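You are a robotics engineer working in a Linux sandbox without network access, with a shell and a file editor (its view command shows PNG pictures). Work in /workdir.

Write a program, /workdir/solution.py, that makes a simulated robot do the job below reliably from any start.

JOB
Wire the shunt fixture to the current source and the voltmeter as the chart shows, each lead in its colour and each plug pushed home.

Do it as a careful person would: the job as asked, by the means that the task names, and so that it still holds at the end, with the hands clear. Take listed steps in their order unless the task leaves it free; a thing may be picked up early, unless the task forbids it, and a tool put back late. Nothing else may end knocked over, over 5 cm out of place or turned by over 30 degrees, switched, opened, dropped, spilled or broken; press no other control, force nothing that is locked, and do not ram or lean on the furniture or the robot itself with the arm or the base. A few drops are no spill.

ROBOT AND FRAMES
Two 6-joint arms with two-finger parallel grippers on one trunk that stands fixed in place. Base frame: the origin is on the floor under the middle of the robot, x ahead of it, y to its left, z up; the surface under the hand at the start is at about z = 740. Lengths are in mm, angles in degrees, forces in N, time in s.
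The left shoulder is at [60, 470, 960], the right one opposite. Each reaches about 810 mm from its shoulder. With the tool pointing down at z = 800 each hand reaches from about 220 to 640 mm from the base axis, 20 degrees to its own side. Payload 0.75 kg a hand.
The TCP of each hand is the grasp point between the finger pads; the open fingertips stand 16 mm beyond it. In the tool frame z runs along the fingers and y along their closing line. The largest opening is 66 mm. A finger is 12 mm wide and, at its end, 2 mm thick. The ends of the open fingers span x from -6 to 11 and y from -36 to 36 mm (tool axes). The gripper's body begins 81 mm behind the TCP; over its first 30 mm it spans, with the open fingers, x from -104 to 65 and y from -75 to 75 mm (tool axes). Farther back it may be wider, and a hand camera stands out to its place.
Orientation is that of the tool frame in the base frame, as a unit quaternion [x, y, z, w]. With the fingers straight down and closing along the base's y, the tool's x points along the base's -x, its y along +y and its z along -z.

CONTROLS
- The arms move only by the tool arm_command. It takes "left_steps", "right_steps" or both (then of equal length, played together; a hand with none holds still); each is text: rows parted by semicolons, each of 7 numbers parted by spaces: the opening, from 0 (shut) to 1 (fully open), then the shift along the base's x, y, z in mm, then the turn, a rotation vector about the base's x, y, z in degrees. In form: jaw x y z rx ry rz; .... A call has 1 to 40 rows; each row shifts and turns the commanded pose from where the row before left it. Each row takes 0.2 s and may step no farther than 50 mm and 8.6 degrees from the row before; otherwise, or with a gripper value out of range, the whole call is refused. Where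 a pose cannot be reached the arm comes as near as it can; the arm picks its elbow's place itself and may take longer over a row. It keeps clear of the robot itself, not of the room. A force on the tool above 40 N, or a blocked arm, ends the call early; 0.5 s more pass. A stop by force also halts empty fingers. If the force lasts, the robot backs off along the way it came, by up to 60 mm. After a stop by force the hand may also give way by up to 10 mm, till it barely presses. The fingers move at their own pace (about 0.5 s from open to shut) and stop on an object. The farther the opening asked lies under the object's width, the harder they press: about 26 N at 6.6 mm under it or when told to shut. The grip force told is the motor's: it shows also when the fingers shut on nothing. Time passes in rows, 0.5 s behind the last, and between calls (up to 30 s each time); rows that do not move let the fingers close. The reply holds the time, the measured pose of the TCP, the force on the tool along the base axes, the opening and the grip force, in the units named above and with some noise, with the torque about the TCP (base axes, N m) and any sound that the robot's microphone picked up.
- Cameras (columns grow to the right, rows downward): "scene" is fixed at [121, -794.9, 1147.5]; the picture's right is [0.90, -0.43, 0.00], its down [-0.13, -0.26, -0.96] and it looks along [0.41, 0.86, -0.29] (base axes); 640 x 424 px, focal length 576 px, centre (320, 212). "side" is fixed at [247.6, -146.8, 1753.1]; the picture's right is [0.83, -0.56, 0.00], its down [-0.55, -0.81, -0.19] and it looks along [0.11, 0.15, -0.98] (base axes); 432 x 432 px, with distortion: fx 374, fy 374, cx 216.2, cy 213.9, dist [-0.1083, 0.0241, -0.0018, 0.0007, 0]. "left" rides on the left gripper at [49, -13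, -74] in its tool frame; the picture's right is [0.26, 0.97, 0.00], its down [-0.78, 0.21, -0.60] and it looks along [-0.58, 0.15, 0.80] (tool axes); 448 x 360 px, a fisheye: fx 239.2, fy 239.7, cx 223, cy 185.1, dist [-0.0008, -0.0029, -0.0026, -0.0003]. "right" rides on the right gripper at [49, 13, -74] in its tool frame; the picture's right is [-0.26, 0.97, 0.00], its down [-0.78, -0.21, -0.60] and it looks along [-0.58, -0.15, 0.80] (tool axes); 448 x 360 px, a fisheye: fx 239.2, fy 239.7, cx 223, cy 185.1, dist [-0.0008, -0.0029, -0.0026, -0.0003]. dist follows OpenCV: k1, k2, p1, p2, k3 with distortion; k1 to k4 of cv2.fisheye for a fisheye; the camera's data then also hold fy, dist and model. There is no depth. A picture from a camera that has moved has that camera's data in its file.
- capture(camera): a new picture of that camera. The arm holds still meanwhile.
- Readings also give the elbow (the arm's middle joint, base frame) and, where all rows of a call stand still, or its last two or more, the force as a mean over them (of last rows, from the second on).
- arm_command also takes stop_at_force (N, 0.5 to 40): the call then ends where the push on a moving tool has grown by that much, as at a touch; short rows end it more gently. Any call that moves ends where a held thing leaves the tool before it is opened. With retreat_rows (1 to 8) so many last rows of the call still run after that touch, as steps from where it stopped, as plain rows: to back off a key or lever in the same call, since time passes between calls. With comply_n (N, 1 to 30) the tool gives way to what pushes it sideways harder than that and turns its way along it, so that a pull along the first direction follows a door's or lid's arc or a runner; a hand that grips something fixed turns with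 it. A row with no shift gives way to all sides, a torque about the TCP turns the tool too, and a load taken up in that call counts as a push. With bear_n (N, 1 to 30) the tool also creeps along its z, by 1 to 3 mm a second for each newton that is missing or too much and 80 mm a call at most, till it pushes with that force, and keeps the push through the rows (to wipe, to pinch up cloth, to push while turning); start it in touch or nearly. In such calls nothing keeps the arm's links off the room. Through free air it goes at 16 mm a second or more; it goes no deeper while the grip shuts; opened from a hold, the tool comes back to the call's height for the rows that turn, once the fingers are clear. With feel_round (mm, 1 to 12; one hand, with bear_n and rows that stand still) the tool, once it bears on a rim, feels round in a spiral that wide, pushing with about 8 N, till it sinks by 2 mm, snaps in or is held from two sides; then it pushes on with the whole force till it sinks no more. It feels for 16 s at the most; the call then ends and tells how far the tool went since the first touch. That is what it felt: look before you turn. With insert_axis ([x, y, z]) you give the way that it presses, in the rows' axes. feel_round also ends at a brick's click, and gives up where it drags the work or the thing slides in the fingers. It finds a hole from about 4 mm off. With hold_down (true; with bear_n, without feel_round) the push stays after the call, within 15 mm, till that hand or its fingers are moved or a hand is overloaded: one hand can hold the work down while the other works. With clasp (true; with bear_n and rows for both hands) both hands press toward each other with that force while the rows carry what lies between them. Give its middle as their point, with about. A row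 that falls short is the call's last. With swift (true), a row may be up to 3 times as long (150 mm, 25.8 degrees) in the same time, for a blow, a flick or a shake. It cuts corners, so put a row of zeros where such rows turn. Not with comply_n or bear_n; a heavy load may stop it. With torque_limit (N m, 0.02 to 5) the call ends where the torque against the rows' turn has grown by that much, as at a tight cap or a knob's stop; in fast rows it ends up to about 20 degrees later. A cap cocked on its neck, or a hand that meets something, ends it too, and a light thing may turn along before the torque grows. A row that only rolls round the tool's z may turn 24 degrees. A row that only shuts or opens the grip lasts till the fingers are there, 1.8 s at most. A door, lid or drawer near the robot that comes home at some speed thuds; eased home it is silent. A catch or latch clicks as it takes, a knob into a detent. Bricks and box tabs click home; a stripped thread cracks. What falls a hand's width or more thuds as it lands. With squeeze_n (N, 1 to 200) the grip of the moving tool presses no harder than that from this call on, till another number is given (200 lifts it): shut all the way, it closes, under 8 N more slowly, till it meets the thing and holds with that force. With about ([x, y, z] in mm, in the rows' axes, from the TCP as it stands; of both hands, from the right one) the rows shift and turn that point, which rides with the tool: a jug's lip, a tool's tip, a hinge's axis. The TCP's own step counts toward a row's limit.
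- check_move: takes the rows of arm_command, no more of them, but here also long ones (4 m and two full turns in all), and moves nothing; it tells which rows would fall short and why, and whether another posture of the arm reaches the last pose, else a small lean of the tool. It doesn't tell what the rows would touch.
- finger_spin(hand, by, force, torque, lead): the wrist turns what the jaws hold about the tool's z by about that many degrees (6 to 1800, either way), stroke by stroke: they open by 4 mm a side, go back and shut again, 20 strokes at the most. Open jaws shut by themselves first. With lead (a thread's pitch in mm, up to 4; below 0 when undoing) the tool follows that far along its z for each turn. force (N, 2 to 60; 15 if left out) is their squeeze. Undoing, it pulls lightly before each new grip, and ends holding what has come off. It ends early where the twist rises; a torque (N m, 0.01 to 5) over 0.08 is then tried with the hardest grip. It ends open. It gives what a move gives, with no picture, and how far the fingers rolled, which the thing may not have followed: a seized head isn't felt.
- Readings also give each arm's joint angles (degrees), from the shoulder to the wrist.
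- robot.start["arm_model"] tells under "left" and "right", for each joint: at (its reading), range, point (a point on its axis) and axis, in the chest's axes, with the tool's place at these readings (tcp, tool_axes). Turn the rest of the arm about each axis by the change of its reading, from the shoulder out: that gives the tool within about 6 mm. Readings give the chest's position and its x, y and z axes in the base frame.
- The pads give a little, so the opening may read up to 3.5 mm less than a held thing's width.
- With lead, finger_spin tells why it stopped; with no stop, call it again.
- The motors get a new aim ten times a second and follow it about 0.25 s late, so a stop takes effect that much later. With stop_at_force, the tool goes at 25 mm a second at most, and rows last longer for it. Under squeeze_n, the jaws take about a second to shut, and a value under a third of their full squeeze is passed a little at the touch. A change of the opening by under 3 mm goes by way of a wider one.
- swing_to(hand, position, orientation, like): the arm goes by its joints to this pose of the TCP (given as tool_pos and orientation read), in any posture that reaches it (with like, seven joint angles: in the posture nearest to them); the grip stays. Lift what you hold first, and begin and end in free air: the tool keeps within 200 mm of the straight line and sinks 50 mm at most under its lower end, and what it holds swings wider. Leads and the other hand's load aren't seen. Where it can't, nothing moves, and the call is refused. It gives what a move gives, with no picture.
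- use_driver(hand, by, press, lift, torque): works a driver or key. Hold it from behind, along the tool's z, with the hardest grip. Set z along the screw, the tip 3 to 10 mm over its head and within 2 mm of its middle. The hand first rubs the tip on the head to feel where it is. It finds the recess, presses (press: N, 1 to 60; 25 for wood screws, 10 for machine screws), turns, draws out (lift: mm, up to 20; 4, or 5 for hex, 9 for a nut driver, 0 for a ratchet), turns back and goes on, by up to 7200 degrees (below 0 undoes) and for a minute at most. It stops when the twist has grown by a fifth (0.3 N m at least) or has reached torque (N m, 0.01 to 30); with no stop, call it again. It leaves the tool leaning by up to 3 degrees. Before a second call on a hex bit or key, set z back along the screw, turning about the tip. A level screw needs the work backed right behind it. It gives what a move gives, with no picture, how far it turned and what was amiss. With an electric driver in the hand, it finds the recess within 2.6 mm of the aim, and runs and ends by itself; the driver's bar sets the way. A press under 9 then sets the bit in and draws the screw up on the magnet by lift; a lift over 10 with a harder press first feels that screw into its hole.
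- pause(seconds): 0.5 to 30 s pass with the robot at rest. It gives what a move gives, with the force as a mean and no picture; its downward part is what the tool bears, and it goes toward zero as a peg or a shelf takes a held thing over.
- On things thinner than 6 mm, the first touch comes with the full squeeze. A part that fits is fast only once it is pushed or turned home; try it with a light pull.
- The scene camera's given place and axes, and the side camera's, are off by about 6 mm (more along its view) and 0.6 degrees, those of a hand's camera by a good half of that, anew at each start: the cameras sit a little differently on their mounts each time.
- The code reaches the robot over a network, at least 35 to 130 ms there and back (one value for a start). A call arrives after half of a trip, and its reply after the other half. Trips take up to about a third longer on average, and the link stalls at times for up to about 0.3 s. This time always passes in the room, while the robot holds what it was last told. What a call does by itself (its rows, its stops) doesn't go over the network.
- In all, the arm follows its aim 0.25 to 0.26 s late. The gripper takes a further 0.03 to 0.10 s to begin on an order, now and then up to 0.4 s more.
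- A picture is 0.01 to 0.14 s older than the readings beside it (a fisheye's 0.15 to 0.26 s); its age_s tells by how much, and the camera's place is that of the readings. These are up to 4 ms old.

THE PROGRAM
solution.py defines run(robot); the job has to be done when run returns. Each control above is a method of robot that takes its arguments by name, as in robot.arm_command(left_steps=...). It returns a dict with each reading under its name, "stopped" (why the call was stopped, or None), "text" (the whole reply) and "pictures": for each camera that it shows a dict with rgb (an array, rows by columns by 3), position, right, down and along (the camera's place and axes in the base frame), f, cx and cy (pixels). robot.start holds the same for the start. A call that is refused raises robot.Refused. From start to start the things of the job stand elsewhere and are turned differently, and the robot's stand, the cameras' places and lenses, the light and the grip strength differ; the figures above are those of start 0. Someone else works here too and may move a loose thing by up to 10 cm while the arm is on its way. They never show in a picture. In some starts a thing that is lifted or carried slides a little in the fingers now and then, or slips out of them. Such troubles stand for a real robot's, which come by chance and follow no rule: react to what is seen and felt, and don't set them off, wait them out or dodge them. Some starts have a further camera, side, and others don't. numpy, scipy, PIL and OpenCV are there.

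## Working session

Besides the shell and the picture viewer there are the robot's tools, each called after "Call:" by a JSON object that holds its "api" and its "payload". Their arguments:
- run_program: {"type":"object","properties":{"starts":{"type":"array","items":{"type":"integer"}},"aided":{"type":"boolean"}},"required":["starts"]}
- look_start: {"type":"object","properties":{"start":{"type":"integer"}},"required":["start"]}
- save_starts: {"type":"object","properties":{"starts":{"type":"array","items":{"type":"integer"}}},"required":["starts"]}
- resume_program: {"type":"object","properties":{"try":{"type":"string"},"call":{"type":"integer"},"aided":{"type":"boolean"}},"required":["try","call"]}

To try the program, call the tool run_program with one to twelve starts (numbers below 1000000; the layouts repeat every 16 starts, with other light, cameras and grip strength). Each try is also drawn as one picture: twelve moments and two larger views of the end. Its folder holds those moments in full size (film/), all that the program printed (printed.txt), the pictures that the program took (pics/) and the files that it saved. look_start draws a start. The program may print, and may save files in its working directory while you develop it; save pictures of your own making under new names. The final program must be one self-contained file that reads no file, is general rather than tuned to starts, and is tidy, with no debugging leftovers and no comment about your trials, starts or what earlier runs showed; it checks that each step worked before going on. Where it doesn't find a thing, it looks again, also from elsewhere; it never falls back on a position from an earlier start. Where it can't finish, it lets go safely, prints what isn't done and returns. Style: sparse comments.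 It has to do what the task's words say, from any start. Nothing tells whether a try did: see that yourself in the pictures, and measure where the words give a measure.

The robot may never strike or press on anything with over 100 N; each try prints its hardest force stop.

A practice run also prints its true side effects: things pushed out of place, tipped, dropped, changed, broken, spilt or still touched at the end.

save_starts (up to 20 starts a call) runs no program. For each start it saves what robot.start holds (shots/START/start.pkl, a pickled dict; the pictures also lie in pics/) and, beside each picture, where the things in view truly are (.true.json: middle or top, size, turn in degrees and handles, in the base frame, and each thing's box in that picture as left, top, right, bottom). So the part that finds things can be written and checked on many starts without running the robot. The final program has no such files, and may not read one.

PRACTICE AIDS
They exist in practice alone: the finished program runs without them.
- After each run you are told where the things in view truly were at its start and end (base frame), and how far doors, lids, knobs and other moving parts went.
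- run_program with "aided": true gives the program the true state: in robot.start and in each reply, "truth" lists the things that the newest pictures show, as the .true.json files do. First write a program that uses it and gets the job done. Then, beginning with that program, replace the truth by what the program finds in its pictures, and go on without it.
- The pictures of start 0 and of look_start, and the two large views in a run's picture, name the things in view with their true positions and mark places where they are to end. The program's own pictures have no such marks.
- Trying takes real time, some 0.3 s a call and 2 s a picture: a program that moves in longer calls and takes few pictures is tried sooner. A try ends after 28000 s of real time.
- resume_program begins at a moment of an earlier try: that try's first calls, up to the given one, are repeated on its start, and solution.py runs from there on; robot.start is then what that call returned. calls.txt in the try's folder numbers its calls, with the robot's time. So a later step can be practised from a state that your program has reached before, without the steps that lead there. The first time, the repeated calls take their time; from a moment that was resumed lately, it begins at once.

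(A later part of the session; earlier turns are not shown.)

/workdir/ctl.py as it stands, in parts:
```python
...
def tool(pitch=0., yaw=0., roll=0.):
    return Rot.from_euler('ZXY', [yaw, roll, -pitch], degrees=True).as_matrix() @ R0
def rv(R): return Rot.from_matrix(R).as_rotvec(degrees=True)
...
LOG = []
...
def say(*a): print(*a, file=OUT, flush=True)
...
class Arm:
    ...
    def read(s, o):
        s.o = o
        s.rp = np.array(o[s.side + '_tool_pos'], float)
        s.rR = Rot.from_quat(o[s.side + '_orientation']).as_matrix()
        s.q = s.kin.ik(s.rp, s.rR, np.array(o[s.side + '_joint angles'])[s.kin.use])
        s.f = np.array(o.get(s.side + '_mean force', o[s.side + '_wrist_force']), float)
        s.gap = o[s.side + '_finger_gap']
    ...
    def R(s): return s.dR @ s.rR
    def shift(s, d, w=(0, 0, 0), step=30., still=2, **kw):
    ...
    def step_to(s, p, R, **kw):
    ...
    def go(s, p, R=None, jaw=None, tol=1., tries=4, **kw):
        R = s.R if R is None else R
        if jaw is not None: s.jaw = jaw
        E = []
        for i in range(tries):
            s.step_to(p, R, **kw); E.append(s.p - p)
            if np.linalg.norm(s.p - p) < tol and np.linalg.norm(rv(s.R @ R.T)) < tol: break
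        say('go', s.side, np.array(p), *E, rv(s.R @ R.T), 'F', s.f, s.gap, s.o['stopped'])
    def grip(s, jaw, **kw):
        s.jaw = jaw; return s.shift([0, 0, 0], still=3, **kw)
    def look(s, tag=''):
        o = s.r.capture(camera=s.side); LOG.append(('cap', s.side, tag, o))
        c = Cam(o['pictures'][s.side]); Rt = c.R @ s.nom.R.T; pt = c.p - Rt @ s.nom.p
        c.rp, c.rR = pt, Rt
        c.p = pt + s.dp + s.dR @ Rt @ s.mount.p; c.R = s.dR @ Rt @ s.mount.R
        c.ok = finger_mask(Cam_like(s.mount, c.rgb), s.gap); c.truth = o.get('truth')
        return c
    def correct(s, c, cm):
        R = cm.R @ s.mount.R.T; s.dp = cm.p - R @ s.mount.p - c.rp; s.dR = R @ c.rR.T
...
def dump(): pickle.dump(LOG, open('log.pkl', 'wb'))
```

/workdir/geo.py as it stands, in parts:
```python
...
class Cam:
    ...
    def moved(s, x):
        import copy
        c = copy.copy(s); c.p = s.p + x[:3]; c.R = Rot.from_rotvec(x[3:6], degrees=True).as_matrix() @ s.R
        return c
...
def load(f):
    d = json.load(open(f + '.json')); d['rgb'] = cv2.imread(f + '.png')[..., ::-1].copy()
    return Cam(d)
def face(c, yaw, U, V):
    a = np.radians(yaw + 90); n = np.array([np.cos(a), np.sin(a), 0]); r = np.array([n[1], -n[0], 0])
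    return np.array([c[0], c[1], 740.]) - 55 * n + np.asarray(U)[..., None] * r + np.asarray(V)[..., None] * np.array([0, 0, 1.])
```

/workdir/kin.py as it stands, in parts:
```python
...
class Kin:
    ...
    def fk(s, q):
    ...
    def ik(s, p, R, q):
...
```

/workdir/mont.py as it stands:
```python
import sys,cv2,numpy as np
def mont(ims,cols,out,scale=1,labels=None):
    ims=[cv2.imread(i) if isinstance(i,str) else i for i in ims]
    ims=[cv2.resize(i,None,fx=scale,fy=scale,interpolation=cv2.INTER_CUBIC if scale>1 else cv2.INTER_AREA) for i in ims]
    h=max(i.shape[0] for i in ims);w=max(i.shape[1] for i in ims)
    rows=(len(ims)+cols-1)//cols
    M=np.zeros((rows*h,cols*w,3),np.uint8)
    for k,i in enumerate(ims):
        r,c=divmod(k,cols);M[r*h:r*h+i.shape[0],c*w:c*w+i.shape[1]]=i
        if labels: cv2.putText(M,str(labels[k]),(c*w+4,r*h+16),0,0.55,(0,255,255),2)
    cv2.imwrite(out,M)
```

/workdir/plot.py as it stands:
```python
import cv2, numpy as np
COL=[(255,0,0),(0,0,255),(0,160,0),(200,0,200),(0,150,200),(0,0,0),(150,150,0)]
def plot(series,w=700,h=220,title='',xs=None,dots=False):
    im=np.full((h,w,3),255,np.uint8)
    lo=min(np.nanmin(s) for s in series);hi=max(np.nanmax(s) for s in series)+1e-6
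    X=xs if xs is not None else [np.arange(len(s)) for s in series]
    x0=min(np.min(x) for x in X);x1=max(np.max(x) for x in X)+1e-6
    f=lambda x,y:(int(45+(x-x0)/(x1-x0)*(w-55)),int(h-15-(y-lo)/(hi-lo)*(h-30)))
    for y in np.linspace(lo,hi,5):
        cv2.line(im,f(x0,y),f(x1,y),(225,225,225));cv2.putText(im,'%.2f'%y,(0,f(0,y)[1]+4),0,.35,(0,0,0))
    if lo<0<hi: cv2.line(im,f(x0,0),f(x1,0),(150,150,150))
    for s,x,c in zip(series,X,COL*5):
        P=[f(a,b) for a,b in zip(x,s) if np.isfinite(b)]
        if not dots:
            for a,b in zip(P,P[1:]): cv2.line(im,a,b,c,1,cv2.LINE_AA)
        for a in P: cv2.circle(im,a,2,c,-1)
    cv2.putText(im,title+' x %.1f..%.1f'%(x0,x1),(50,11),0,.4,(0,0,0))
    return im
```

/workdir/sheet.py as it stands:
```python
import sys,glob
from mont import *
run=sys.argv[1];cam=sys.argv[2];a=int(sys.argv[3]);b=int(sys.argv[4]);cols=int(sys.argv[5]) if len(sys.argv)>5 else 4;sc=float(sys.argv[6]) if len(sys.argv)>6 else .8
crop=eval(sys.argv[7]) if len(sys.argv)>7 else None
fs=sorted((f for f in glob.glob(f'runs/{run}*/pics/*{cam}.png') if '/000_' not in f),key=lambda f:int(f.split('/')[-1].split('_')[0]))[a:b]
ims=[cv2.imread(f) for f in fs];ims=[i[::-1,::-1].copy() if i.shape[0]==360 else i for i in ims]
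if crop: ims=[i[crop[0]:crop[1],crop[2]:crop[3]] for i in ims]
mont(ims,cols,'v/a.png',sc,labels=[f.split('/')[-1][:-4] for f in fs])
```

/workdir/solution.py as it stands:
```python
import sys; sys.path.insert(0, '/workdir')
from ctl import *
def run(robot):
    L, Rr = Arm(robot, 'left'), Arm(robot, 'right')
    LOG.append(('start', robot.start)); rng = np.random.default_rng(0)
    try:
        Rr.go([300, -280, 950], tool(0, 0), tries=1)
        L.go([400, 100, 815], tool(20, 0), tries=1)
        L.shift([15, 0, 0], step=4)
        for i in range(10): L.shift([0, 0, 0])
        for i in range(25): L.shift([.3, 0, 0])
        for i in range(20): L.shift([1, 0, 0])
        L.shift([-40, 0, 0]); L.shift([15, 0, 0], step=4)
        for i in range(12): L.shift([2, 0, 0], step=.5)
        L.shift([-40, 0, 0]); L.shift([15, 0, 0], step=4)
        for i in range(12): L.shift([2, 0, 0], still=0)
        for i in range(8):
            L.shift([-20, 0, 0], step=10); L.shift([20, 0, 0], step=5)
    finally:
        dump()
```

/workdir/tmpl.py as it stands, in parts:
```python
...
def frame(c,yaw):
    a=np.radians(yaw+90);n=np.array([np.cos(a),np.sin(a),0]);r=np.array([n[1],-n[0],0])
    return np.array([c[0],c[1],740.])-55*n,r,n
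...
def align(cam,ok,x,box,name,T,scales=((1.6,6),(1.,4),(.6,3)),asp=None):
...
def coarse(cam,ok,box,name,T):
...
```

View /workdir/v/a.png

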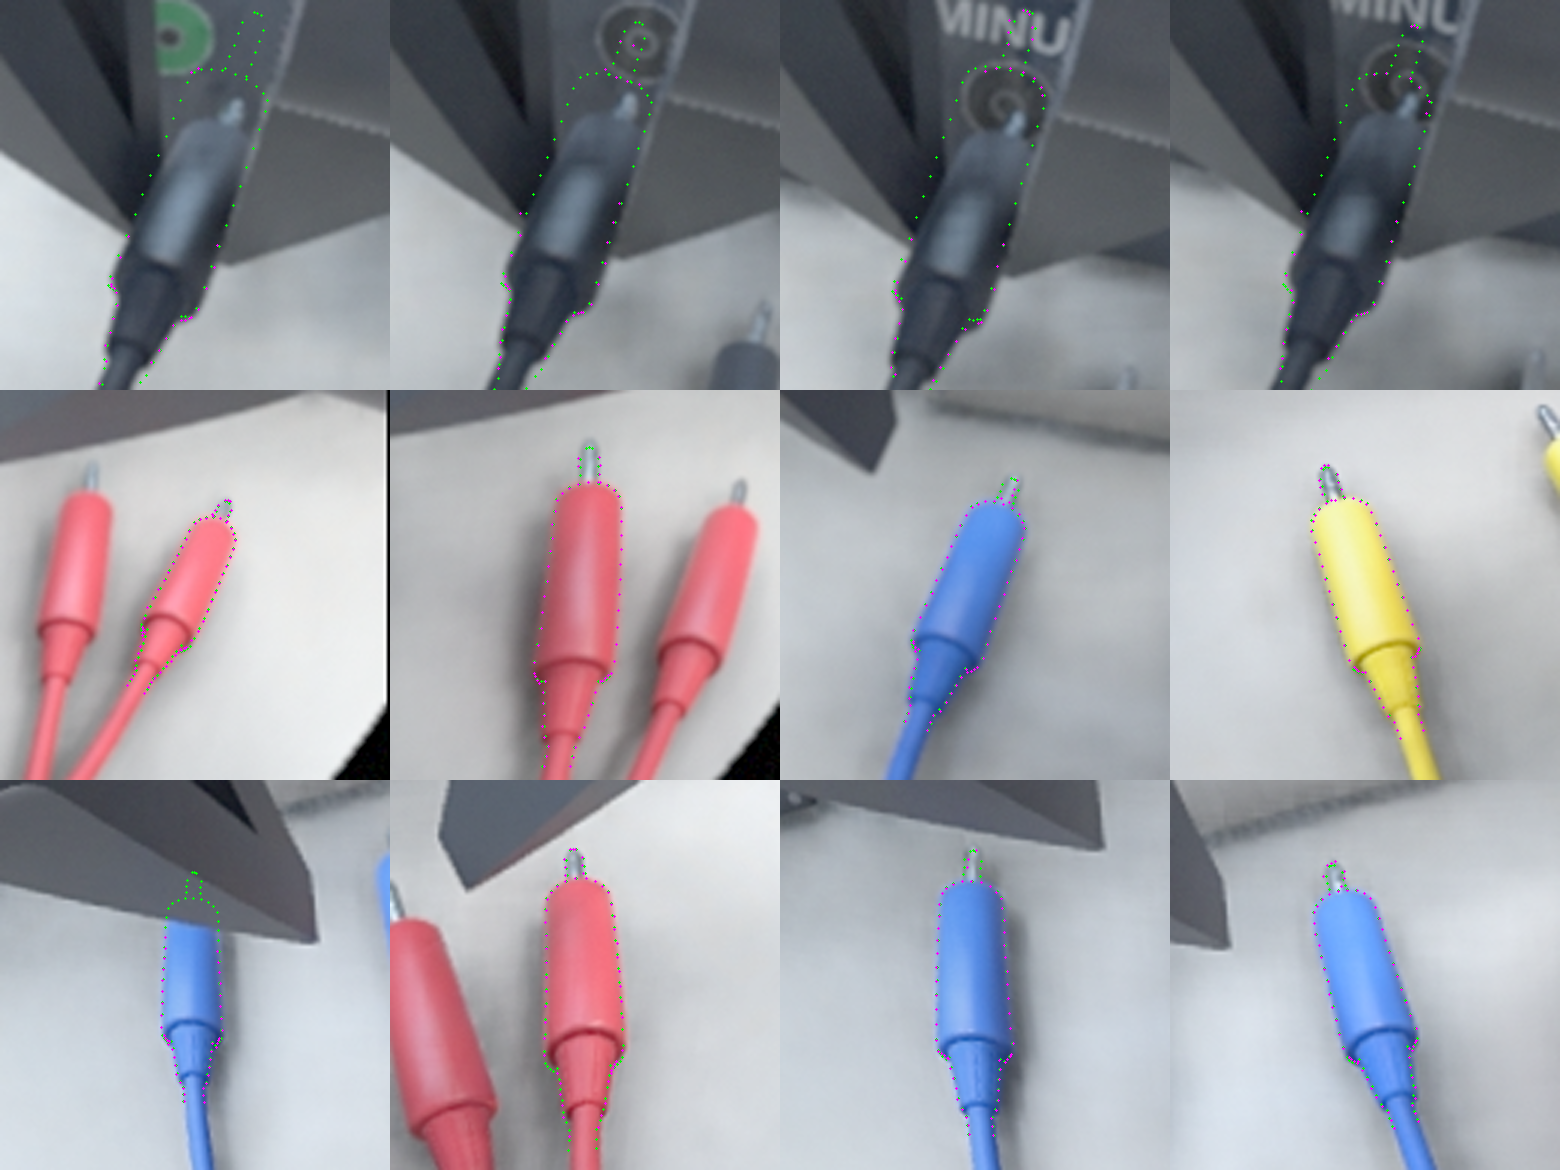

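```bash
cd /workdir; python3 sheet.py 004 left 0 12 3 1.1
```

```text
(no output)
```

View /workdir/v/a.png

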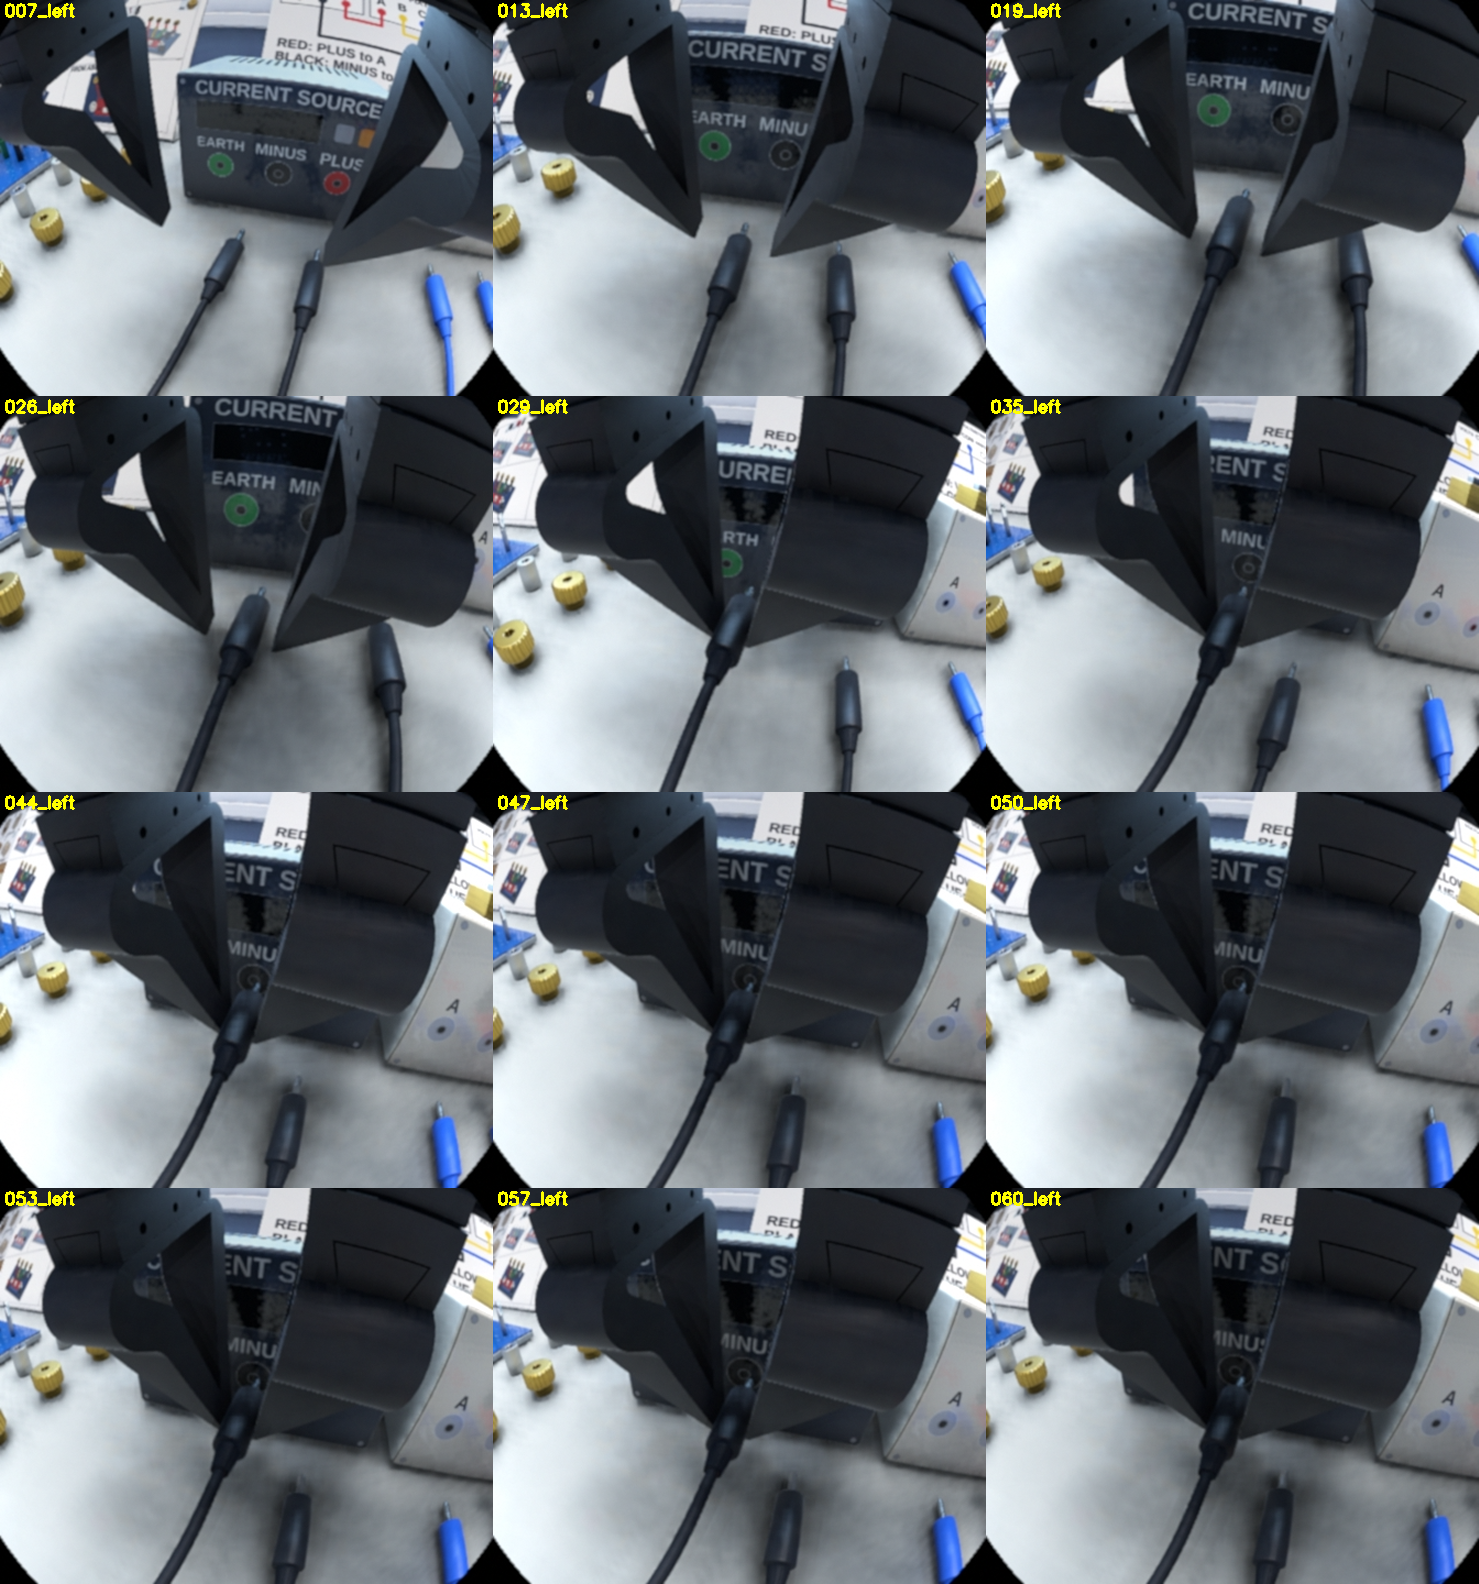

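```bash
cd /workdir; sed -i 's/^STICK = .*/STICK = np.array([.14, .92, .3, .12, .12, .1])/' ctl.py
sed -i 's/^DIM=.*/DIM=np.array([15.74,6.05,4.41,2.86,26.33,1.7,30.54,1.88])/' plugfit.py
python3 - <<'E'
import re
s=open('ctl.py').read()
s=s.replace("s.step_to(p, R, **kw); E.append","s.step_to(p, R if i == 0 or np.linalg.norm(rv(s.R @ R.T)) > 1 else s.R, **kw); E.append")
s=s.replace("np.linalg.norm(rv(s.R @ R.T)) < tol: break","np.linalg.norm(rv(s.R @ R.T)) < 1.5: break")
open('ctl.py','w').write(s)
E
cat > e6.py <<'E'
import sys; sys.path.insert(0, '/workdir')
from ctl import *
import tmpl
T = pickle.load(open('/workdir/vs2.pkl', 'rb'))[1]
def near(c, name, p):
    L = [t for t in c.truth if t['name'] == name]
    return min(L, key=lambda t: np.linalg.norm(np.array(t['centre']) - p)) if L else None
def snd(A): return [l for l in A.o['text'].split('\n') if 'sound' in l or 'hear' in l or 'click' in l]
def run(robot):
    L, Rr = Arm(robot, 'left'), Arm(robot, 'right')
    LOG.append(('start', robot.start)); nm = 'blue banana plug'
    try:
        Rr.go([300, -280, 950], tool(0, 0), tries=1)
        box = ((553, -10), -90)
        L.go([410, 20, 805], tool(18, 0)); c = L.look()
        s, x = tmpl.coarse(c, c.ok, box, 'shunt', T['shunt']); x = tmpl.align(c, c.ok, x, box, 'shunt', T['shunt'])[0]; x[2] += 2
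        L.correct(c, c.moved(x)); say(L.dp, rv(L.dR))
        t = near(c, nm, [448, 34, 746]); say(t); yaw = (t['yaw'] + 180) % 180 - 90
        P = np.array(t['centre']); a = np.array([np.cos(np.radians(yaw)), np.sin(np.radians(yaw)), 0]); R = tool(18, yaw)
        G = np.array([2.5, 0, 12.5])
        p = P - 8 * a - R @ G
        L.go(p + [0, 0, 22], R, jaw=.42); L.look('pre')
        L.go(p + [0, 0, 8], R, tries=1); L.go(p + [0, 0, 3], R, tries=1); L.look('down')
        for i in range(6):
            z = L.p[2]; L.shift([0, 0, -1.5]); say('down', L.p - p, L.f)
            if z - L.p[2] < .4: break
        L.shift([0, 0, 2]); say('up', L.p - p, L.f)
        L.grip(0); say(L.gap, L.o['left_grasp_force'], L.p); c = L.look('held')
        L.go(L.p + [-10, 0, 30], R); c = L.look('lifted'); t = near(c, nm, L.p); say(t, L.R.T @ (t['centre'] - L.p))
        G = [L.R.T @ (t['centre'] - L.p)]
        S = tmpl.face(*box, -58.5, 36.3); n = tmpl.frame(*box)[2]; R = tool(18, 0)
        for d in (35, 25, 18, 12, 8, 5, 2):
            L.go(S - n * (26.5 + d) - R @ np.mean(G[-4:], 0), R, tries=1); c = L.look('app'); t = near(c, nm, L.p)
            G.append(L.R.T @ (t['centre'] - L.p)); say('   ', d, t['centre'] - S, t['yaw'], t['tilt'], G[-1])
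        for i in range(12):
            L.shift(n * 2); c = L.look('ins'); t = near(c, nm, L.p)
            say('push', i, L.p, L.f, t['centre'] - S, t['yaw'], t['tilt'], snd(L))
        for i in range(16):
            L.shift(n * -3); c = L.look('out'); t = near(c, nm, L.p)
            say('pull', i, L.p, L.f, t['centre'] - S, t['yaw'], t['tilt'], snd(L))
    finally:
        dump()
E
cp e6.py solution.py
```

```text
(no output)
```

Call:
{"api": "run_program", "payload": {"starts": [0], "aided": true}}

```text
start 0: the program ran to its end; ended at 68 s after 91 calls; force stops 0; side effects: sw blue lead a is still touched; picture: runs/007_start0/film.png
truly, at the start (base frame, mm): red patch lead middle [325.0, -21.0, 747.0]; red banana plug middle [426.0, -59.0, 747.0], turned 75.0 degrees; red banana plug middle [423.0, -87.0, 746.0], turned 54.0 degrees; black patch lead middle [329.0, 148.0, 743.0]; black banana plug middle [446.0, 165.0, 746.0], turned -94.0 degrees; black banana plug middle [443.0, 117.0, 746.0], turned -94.0 degrees; yellow patch lead middle [295.0, -201.0, 743.0]; yellow banana plug middle [412.0, -185.0, 746.0], turned -94.0 degrees; yellow banana plug middle [408.0, -233.0, 746.0], turned -94.0 degrees; blue patch lead middle [332.0, 6.0, 744.0]; blue banana plug middle [448.0, 34.0, 746.0], turned -88.0 degrees; blue banana plug middle [447.0, -14.0, 746.0], turned -91.0 degrees; brass thumb nut middle [365.0, 287.0, 750.0], turned -90.0 degrees; current source middle [554.0, 153.0, 787.0], turned -86.0 degrees; brass thumb nut middle [420.0, 287.0, 750.0], turned -90.0 degrees; bench voltmeter middle [554.0, -170.0, 787.0], turned -89.0 degrees
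truly, at the end (base frame, mm): red patch lead middle [337.0, -4.0, 745.0]; red banana plug middle [427.0, -61.0, 746.0], turned 65.0 degrees; red banana plug middle [423.0, -87.0, 746.0], turned 45.0 degrees; black patch lead middle [329.0, 148.0, 743.0]; black banana plug middle [446.0, 165.0, 746.0], turned -94.0 degrees; black banana plug middle [443.0, 117.0, 746.0], turned -94.0 degrees; yellow patch lead middle [295.0, -201.0, 743.0]; yellow banana plug middle [412.0, -185.0, 746.0], turned -94.0 degrees; yellow banana plug middle [408.0, -233.0, 746.0], turned -94.0 degrees; blue patch lead middle [337.0, 29.0, 746.0]; blue banana plug middle [446.0, 52.0, 763.0], turned -91.0 degrees; blue banana plug middle [454.0, -16.0, 746.0], turned -102.0 degrees; shunt fixture middle [553.0, -10.0, 797.0], turned -90.0 degrees; current source middle [554.0, 153.0, 787.0], turned -86.0 degrees; brass thumb nut middle [420.0, 287.0, 750.0], turned -90.0 degrees; brass thumb nut middle [475.0, 287.0, 750.0], turned -90.0 degrees
```

```bash
cd /workdir; cat runs/007*/out.txt
```

```text
go right [ 300 -280  950] [-1.2 -0.5  6.1] [ 0.46 -0.11 -0.11] F [5.8  4.91 0.72] 66.2 None
go left [410  20 805] [-3.7  4.8 -6.7] [ 0.1 -0.3 -0.8] [ 0.54  0.05 -0.49] F [-6.53 10.45  1.65] 66.2 None
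[-0.14  6.96  2.25] [ 1.24  2.39 -2.6 ]
{'name': 'blue banana plug', 'centre': [448.0, 34.0, 746.0], 'size': [12.0, 12.0, 56.0], 'yaw': -88.0, 'tilt': 90, 'foot_top_z': [739.0, 753.0]}
go left [438.52  33.67 780.66] [-0.06  1.29  0.79] [-0.46 -0.11 -1.71] [ 0.84 -1.51  1.49] [ 0.44  0.29 -1.11] [-0.06  0.07  0.3 ] F [  8.89 -13.07  -5.08] 28.1 None
go left [438.52  33.67 766.66] [-1.56  0.09  0.09] [-0.    0.09 -0.16] F [0.53 0.07 3.08] 28.1 None
go left [438.52  33.67 761.66] [-0.86  0.19 -0.11] [ 0.13  0.09 -0.26] F [-5.82  8.77  3.  ] 28.1 None
down [-0.56 -0.81  2.59] [-8.38 10.93  5.48]
up [ 0.24 -2.21  3.69] [-6.18  9.37  3.11]
11.3 26.2 [438.86  31.46 762.35]
go left [428.86  31.46 792.35] [ 1.4 -2.3 -0.4] [-0.8 -0.8  0.7] [-0.3  0.9 -1. ] [1.1 0.6 1.2] [-0.26 -0.16  0.04] F [-4.4   7.06 -0.18] 11.2 None
{'name': 'blue banana plug', 'centre': [439.0, 32.0, 777.0], 'size': [12.0, 12.0, 56.0], 'yaw': -87.0, 'tilt': 90, 'foot_top_z': [770.0, 784.0]} [-3.43 -0.3  18.54]
go left [427.51  48.8  792.87] [2.55 0.46 2.18] [0.01 0.11 0.11] F [  7.44 -11.09  -4.46] 11.2 None
    35 [-59.    0.5   2.7] -89.0 90 [-3.57 -0.28 18.01]
go left [437.52  48.79 792.6 ] [-1.76 -0.43 -0.65] [-0.09 -0.   -0.02] F [-6.51  8.88  1.97] 11.2 None
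    25 [-53.   -0.5  -1.3] -89.0 90 [-3.55 -0.33 18.97]
go left [444.44  48.8  792.82] [-0.77  0.56 -0.57] [-0.09 -0.   -0.02] F [-7.4   9.39  1.88] 11.2 None
    18 [-46.    0.5  -0.3] -89.0 90 [-2.91 -0.33 18.03]
go left [450.62  48.81 792.75] [-0.16 -0.05 -0.  ] [-0.08  0.   -0.13] F [-7.41  9.41  2.04] 11.2 None
    12 [-39.   -0.5  -0.3] -89.0 90 [-2.94 -0.72 18.57]
go left [454.73  48.91 792.79] [ 0.03 -1.15 -0.15] [ 0.38 -0.01 -0.07] F [-7.59  9.86  2.01] 11.2 None
    8 [-35.   -1.5  -0.3] -89.0 90 [-2.69 -0.86 18.37]
go left [457.91  49.06 792.95] [ 0.85 -0.6   0.8 ] [-0.09 -0.11 -0.02] F [-1.76  1.94  0.1 ] 11.2 None
    5 [-31.   -0.5   0.7] -90.0 90 [-2.62 -0.43 18.48]
go left [461.17  49.08 792.9 ] [-0.81  0.18 -0.45] [-0.01 -0.12  0.22] F [-7.21  9.03  2.01] 11.2 None
    2 [-29.    0.5  -0.3] -89.0 90 [-3.09 -0.29 18.32]
push 0 [462.06  48.46 793.45] [-7.51  9.42  2.  ] [-27.   -0.5   0.7] -89.0 90 []
push 1 [463.36  47.66 793.05] [-8.42  9.8   1.78] [-26.   -1.5  -0.3] -90.0 90 []
push 2 [464.16  47.46 792.65] [-9.25 10.78  2.54] [-25.   -1.5  -0.3] -89.0 90 []
push 3 [465.56  47.46 792.55] [-10.8   12.32   3.43] [-24.   -1.5  -0.3] -89.0 90 []
push 4 [466.46  47.06 792.65] [-12.04  13.07   4.37] [-23.   -1.5  -0.3] -89.0 90 []
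push 5 [468.76  47.26 792.85] [-11.35  12.09   3.54] [-21.   -1.5  -0.3] -89.0 90 []
push 6 [469.26  47.16 792.75] [-13.5   13.73   5.  ] [-20.   -1.5  -0.3] -89.0 90 []
push 7 [470.26  46.86 792.35] [-14.39  15.29   5.98] [-20.   -2.5  -0.3] -89.0 90 []
push 8 [470.56  46.76 792.25] [-15.38  14.86   5.44] [-19.   -2.5  -0.3] -88.0 90 []
push 9 [471.06  46.76 791.05] [-17.65  16.8    6.04] [-19.   -2.5  -1.3] -88.0 92 []
push 10 [471.36  46.56 790.55] [-18.56  17.58   6.65] [-19.   -2.5  -1.3] -88.0 93 []
push 11 [471.86  46.26 788.55] [-20.59  19.77   7.47] [-19.   -2.5  -3.3] -89.0 97 []
pull 0 [471.96  46.26 788.45] [-9.26  4.69  7.23] [-19.   -2.5  -3.3] -89.0 97 []
pull 1 [472.06  46.76 787.35] [-0.62 -4.54  6.68] [-19.   -2.5  -4.3] -90.0 99 []
pull 2 [471.86  47.06 787.25] [ 3.31 -7.84  4.26] [-19.   -2.5  -4.3] -91.0 99 []
pull 3 [471.76  47.16 787.25] [  6.81 -10.47   2.04] [-19.   -2.5  -4.3] -91.0 99 []
pull 4 [471.56  47.36 787.25] [  9.01 -11.94   0.53] [-19.   -1.5  -4.3] -92.0 99 []
pull 5 [471.26  47.66 787.35] [ 11.82 -13.94  -0.54] [-19.   -1.5  -4.3] -92.0 99 []
pull 6 [470.86  48.16 788.15] [ 14.82 -16.21  -2.87] [-19.   -1.5  -4.3] -93.0 98 []
pull 7 [470.46  48.46 788.95] [ 16.96 -18.15  -3.81] [-19.   -0.5  -3.3] -94.0 97 []
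pull 8 [460.96  49.56 787.15] [ 10.41 -11.5   -2.65] [-29.    0.5  -4.3] -92.0 95 []
pull 9 [457.56  51.96 783.35] [ 7.19 -9.13 -3.33] [-32.    3.5  -8.3] -92.0 95 []
pull 10 [453.76  52.46 780.45] [  8.7  -10.72  -4.03] [-36.    3.5 -11.3] -92.0 95 []
pull 11 [449.96  52.66 777.75] [  9.29 -12.19  -5.29] [-40.    4.5 -14.3] -91.0 94 []
pull 12 [446.46  52.66 778.05] [  9.16 -11.65  -4.84] [-43.    3.5 -14.3] -91.0 94 []
pull 13 [443.16  53.36 778.05] [  9.14 -12.    -5.17] [-47.    4.5 -13.3] -91.0 94 []
pull 14 [440.56  52.66 778.75] [  8.84 -11.8   -4.89] [-49.    3.5 -13.3] -91.0 95 []
pull 15 [438.26  52.66 778.55] [  8.88 -12.11  -5.48] [-52.    3.5 -13.3] -91.0 95 []
```

```bash
cd /workdir; python3 sheet.py 007 left 2 26 6 1.7 "(110,290,150,300)"; grep -a -i -c sound runs/007*/calls.txt; python3 - <<'E'
import pickle
L=pickle.load(open('/workdir/runs/007_start0/log.pkl','rb'))
for e in L[-40:-38]:
    if e[0]=='cmd': print(e[4]['text'])
print(set(k for e in L if e[0]=='cmd' for k in e[4]))
E
```

```text
0
t: 44.1
left_tool_pos: [470.7, 39.8, 790.0]
left_orientation: [-0.03, 0.984, -0.006, 0.173]
left_wrist_force: [-15.3, 13.4, 5.3]
left_mean force: [-15.38, 14.86, 5.44]
left_torque: [-0.03, -0.21, 0.1]
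left_finger_gap: 11.3
left_grasp_force: 26.3
left_joint angles: [51.4, 52.4, 0.0, 60.8, -18.8, 55.6, 64.0]
left_elbow: [231.1, 254.9, 1096.3]
right_tool_pos: [297.6, -281.3, 956.8]
right_orientation: [0.002, 1.0, 0.007, 0.003]
right_wrist_force: [1.4, 1.3, 0.1]
right_mean force: [0.99, 0.85, -0.48]
right_torque: [-0.02, 0.01, 0.02]
right_finger_gap: 66.2
right_grasp_force: 0.1
right_joint angles: [38.1, -7.2, 0.0, 118.5, 0.5, 68.1, 38.0]
right_elbow: [77.4, -457.0, 1265.1]
left joints allow a turn about the tool's z of: [230.0, -110.0]
chest position: [-0.4, 0.2, 959.9]
chest axes: [[1.0, 0.0, 0.0002], [0.0, 1.0, -0.0001], [-0.0002, 0.0001, 1.0]]
{'truth', 'left_torque', 'right_joint angles', 'left_wrist_force', "right joints allow a turn about the tool's z of", 'right_mean force', 'left_orientation', 'right_orientation', 'right_finger_gap', 'left_grasp_force', 'chest position', 'right_elbow', 'right_tool_pos', 't', 'stopped', 'left_elbow', "left joints allow a turn about the tool's z of", 'left_tool_pos', 'text', 'left_finger_gap', 'left_mean force', 'right_grasp_force', 'right_wrist_force', 'right_torque', 'left_joint angles', 'chest axes'}
```

View /workdir/v/a.png

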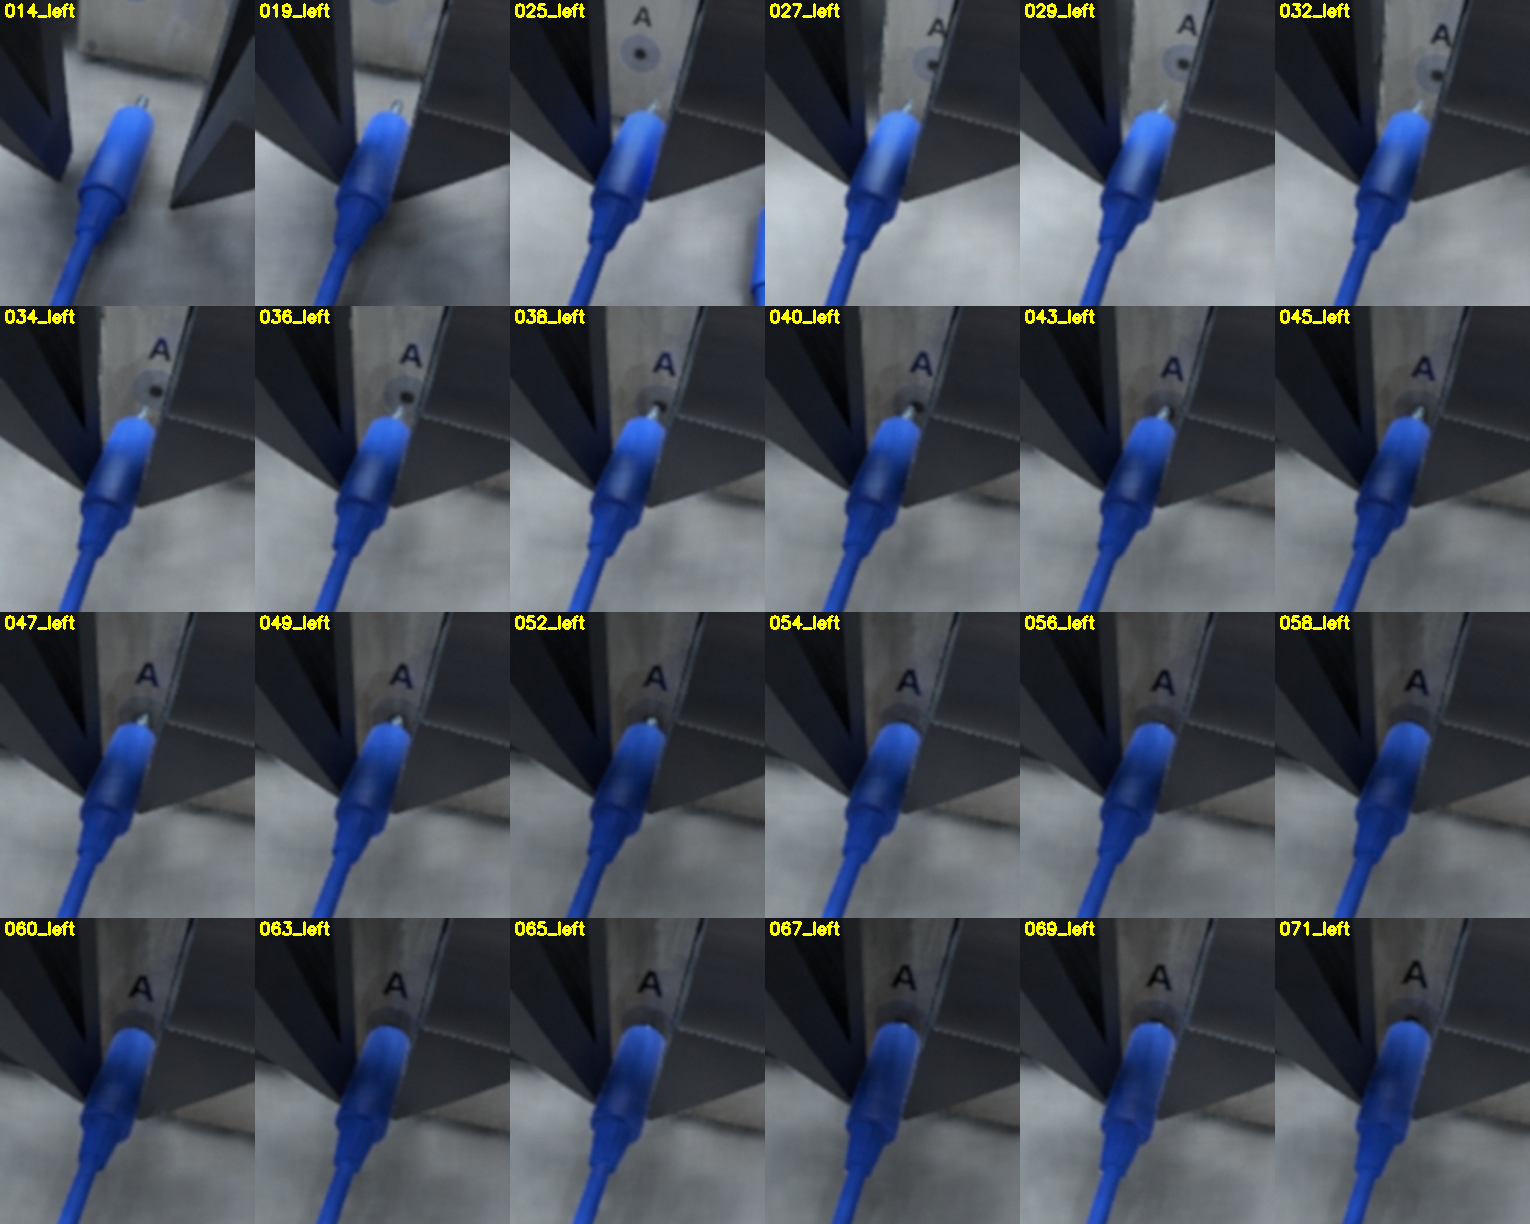

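```bash
cd /workdir; cat > kid.py <<'E'
import pickle,sys
from kin import *
from geo import *
from plot import *
def series(run,side):
    L=pickle.load(open(f'runs/{run}/log.pkl','rb'));st=[e for e in L if e[0]=='start'][0][1];k=Kin(st,side)
    p=np.array(st[side+'_tool_pos']);R=Rot.from_quat(st[side+'_orientation']).as_matrix();D=[]
    for e in L:
        if e[0]=='cmd' and e[1]==side:
            for r in e[2].split(';'):
                v=np.array(r.split(),float);p=p+v[1:4];R=Rot.from_rotvec(v[4:],degrees=True).as_matrix()@R
            o=e[4];q=k.ik(np.array(o[side+'_tool_pos']),Rot.from_quat(o[side+'_orientation']).as_matrix(),np.array(o[side+'_joint angles'])[k.use]);qc=k.ik(p,R,q)
            J=k.fk(q)[2];f=np.array(o.get(side+'_mean force',o[side+'_wrist_force']));t=np.array(o[side+'_torque'])
            tau=-(J[:3].T@f*180/np.pi/1000+J[3:].T@t)
            D.append(np.r_[qc-q,tau,q])
    return np.array(D)
if __name__=='__main__':
  for run in sys.argv[1:]:
    for side in ('left','right'):
        D=series(run,side)
        if len(D)<10: continue
        print(run,side,len(D))
        for j in range(6):
            a=np.polyfit(D[:,j],D[:,6+j],1);print(j,a,np.std(D[:,6+j]-np.polyval(a,D[:,j])).round(3),np.percentile(D[:,j],[0,10,50,90,100]),np.percentile(D[:,6+j],[0,10,50,90,100]))
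E
python3 kid.py 007_start0 004_start0 006_start0; python3 -c "
from kid import *
print(series('007_start0','left')[12:45])"
```

```text
007_start0 left 50
0 [ 0.38 -0.13] 0.671 [-1.24 -0.74  0.01  0.18  0.53] [-1.85 -0.95 -0.22  0.6   0.91]
1 [-0.24  0.21] 1.31 [-1.17 -1.02  0.81  1.18  1.33] [-1.96 -0.78 -0.38  2.35  4.23]
2 [4.72 7.49] 1.336 [-2.96 -2.48 -1.79 -0.78 -0.13] [-6.18 -4.16 -1.95  4.23  6.4 ]
3 [ 0.54 -0.13] 0.261 [-0.4  -0.19  0.03  0.24  0.6 ] [-0.78 -0.38 -0.14  0.15  0.66]
4 [ 0.9  -1.17] 2.614 [-0.2   0.45  0.87  1.31  1.58] [-5.13 -3.37 -1.62  2.75  4.46]
5 [ 0.08 -0.02] 0.052 [-1.67 -1.06 -0.11  0.2   1.03] [-0.2  -0.11 -0.03  0.05  0.13]
004_start0 left 39
0 [ 1.14 -0.22] 0.427 [-4.81 -1.88 -0.02  0.26  0.52] [-6.21 -1.99 -0.31  0.24  0.58]
1 [ 2.09 -2.36] 3.691 [-0.55  0.36  1.8   2.92  3.18] [-5.83 -2.64 -0.14  9.32 11.53]
2 [3.92 4.23] 1.14 [-2.96 -2.13 -1.26 -0.41 -0.26] [-8.35 -4.54  0.08  2.03  2.26]
3 [ 0.62 -0.2 ] 0.424 [-1.44 -0.6  -0.07  0.47  0.72] [-1.9  -0.92 -0.12  0.15  0.22]
4 [ 0.3  -0.63] 1.599 [-1.77 -1.13 -0.6   0.83  1.24] [-4.28 -2.84 -0.42  1.28  1.92]
5 [ 0.07 -0.02] 0.061 [-0.87 -0.3   0.55  1.1   3.03] [-0.2  -0.08  0.01  0.08  0.24]
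006_start0 left 101
0 [-1.93  0.08] 0.196 [-0.19 -0.15 -0.08  0.13  0.26] [-0.63 -0.12  0.26  0.43  0.61]
1 [ 0.22 -0.52] 0.275 [-1.01  0.44  0.82  0.92  1.32] [-0.9  -0.63 -0.43 -0.04  1.46]
2 [5.27 4.34] 0.835 [-1.63 -1.41 -1.26 -0.81 -0.32] [-2.94 -2.84 -2.61  1.17  2.81]
3 [-0.34 -0.13] 0.062 [-0.55 -0.25  0.04  0.1   0.18] [-0.3  -0.2  -0.14 -0.01  0.11]
4 [-4.87  1.98] 0.765 [0.28 0.47 0.64 0.78 0.9 ] [-1.69 -1.61 -1.46  0.17  1.91]
5 [-0.13  0.05] 0.032 [-0.19 -0.05  0.09  0.32  0.75] [-0.1  -0.02  0.04  0.07  0.09]
[[  0.09  -0.95  -1.08  -0.19   0.85   0.08  -0.73  -0.44   3.14   0.05   2.6   -0.06  56.23  49.64  66.22 -20.88  54.37  71.75]
 [ -0.05  -0.42  -1.58  -0.15   1.3   -0.13  -0.94  -0.13   2.97   0.01   2.34  -0.04  56.06  49.51  66.84 -20.93  53.76  71.79]
 [  0.07   0.56  -2.03   0.09   1.31  -0.17   0.6   -1.31  -2.5   -0.17  -1.42  -0.01  56.01  49.55  66.31 -20.98  54.28  71.73]
 [  0.18  -1.07  -0.75  -0.4    0.53   0.33  -0.79  -0.47   2.87   0.04   2.24  -0.07  54.8   46.49  72.02 -21.05  51.2   69.46]
 [  0.02   0.85  -1.66  -0.1    1.02   0.07   0.44  -0.54  -2.8   -0.11  -1.82   0.05  54.36  47.48  70.76 -20.95  51.15  68.82]
 [  0.01   1.05  -2.17  -0.06   1.39  -0.06   0.35  -0.79  -3.14  -0.22  -2.04   0.04  53.6   48.19  69.28 -20.59  51.63  67.67]
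 [  0.02   1.16  -2.38  -0.09   1.58   0.05   0.38  -0.61  -2.97  -0.16  -1.97   0.05  53.05  49.03  67.5  -20.21  52.32  66.55]
 [ -0.12   0.78  -1.65   0.02   0.9    0.13   0.57  -0.73  -3.1   -0.16  -2.11   0.01  52.84  49.99  65.6  -20.17  53.54  65.99]
 [ -0.1    0.18  -1.39   0.06   0.65   0.18   0.07  -0.43  -0.85  -0.14  -0.55  -0.04  52.4   49.99  65.4  -19.92  53.15  65.56]
 [ -0.2    0.88  -1.97   0.29   1.05  -0.33   0.45  -0.72  -2.95  -0.14  -2.07   0.06  52.24  50.28  65.1  -19.97  53.26  65.65]
 [ -0.25   0.96  -1.92   0.2    1.01  -0.3    0.51  -0.8   -3.08  -0.1   -2.18   0.06  52.13  50.47  64.52 -19.79  53.49  65.35]
 [ -0.33   0.98  -2.05   0.16   1.22  -0.17   0.25  -0.95  -3.28  -0.26  -2.19   0.03  52.04  50.72  64.1  -19.64  53.48  64.93]
 [ -0.43   0.97  -2.07   0.13   1.06  -0.36   0.33  -0.73  -3.44  -0.25  -2.44   0.01  51.98  51.01  63.57 -19.52  53.86  64.83]
 [ -0.49   0.91  -1.95   0.1    0.78  -0.69   0.32  -0.57  -3.8   -0.24  -2.83   0.    51.87  51.35  62.9  -19.39  54.35  64.88]
 [ -0.61   1.    -2.11   0.15   0.79  -0.96   0.17  -0.21  -3.88  -0.31  -3.04  -0.07  51.83  51.54  62.49 -19.34  54.56  64.87]
 [ -0.55   1.07  -2.2    0.11   0.88  -0.56   0.05  -0.53  -3.79  -0.31  -2.86  -0.01  51.61  51.76  62.01 -19.2   54.68  64.17]
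 [ -0.71   1.18  -2.45   0.24   0.84  -0.91  -0.16  -0.13  -4.14  -0.37  -3.33  -0.03  51.61  51.94  61.67 -19.24  54.95  64.24]
 [ -0.73   1.22  -2.55  -0.02   0.86  -1.04   0.18   0.13  -4.37  -0.3   -3.69  -0.09  51.47  52.2   61.19 -18.87  55.16  64.08]
 [ -0.87   1.33  -2.77  -0.02   0.75  -1.29  -0.41  -0.23  -4.6   -0.51  -3.72  -0.11  51.45  52.39  60.8  -18.78  55.51  64.05]
 [ -0.97   1.23  -2.74  -0.11   0.48  -1.31  -0.58  -0.42  -5.32  -0.64  -4.29  -0.1   51.39  52.8   60.17 -18.58  56.02  63.79]
 [ -1.11   1.3   -2.96  -0.11   0.43  -1.47  -0.59  -0.28  -5.48  -0.7   -4.52  -0.16  51.37  53.03  59.77 -18.49  56.32  63.66]
 [ -1.24   1.06  -2.84  -0.16   0.17  -1.67  -0.57  -0.43  -6.18  -0.78  -5.13  -0.14  51.34  53.59  59.02 -18.34  56.82  63.57]
 [ -0.99   0.56  -1.87  -0.31  -0.2   -1.23  -1.76   2.31  -0.92  -0.61  -1.87  -0.19  51.34  53.62  58.99 -18.34  56.82  63.56]
 [ -0.72   0.31  -1.65  -0.26   0.23  -0.93  -1.85   4.23   2.79  -0.26   0.59  -0.2   51.3   53.41  59.68 -18.53  56.03  63.69]
 [ -0.5    0.11  -1.34  -0.19   0.45  -0.42  -1.62   3.65   3.56  -0.17   1.48  -0.12  51.32  53.15  60.27 -18.75  55.46  63.61]
 [ -0.28  -0.06  -1.06  -0.13   0.75  -0.14  -1.26   3.13   4.23   0.02   2.25  -0.08  51.34  52.89  60.87 -18.96  54.82  63.75]
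 [ -0.07  -0.27  -0.7   -0.04   0.89   0.14  -0.95   2.72   4.59   0.1    2.71  -0.07  51.37  52.67  61.36 -19.2   54.35  63.9 ]
 [  0.12  -0.34  -0.64   0.19   1.32   0.14  -0.64   2.73   5.37   0.32   3.35  -0.01  51.43  52.32  62.14 -19.58  53.59  64.33]
 [  0.35  -0.46  -0.26   0.17   1.26   0.77  -0.38   2.02   5.82   0.45   4.01   0.05  51.44  52.03  62.59 -19.71  53.35  64.13]
 [  0.53  -0.49  -0.13   0.41   1.51   1.03  -0.31   1.91   6.4    0.66   4.46   0.13  51.51  51.65  63.26 -20.09  52.8   64.3 ]
 [  0.1   -0.23  -0.85   0.21   0.9    0.16  -0.27   1.33   4.26   0.5    3.04   0.07  52.19  50.99  64.77 -20.04  53.11  65.59]
 [  0.22  -0.55  -0.94   0.17   0.74   0.14  -0.52   0.05   2.61   0.09   2.03  -0.03  52.33  50.92  65.63 -20.15  52.99  66.04]
 [  0.26  -0.85  -0.87  -0.11   0.7    0.2   -0.44   0.02   3.09   0.15   2.36  -0.04  52.54  50.84  66.32 -20.01  52.75  66.42]]
```

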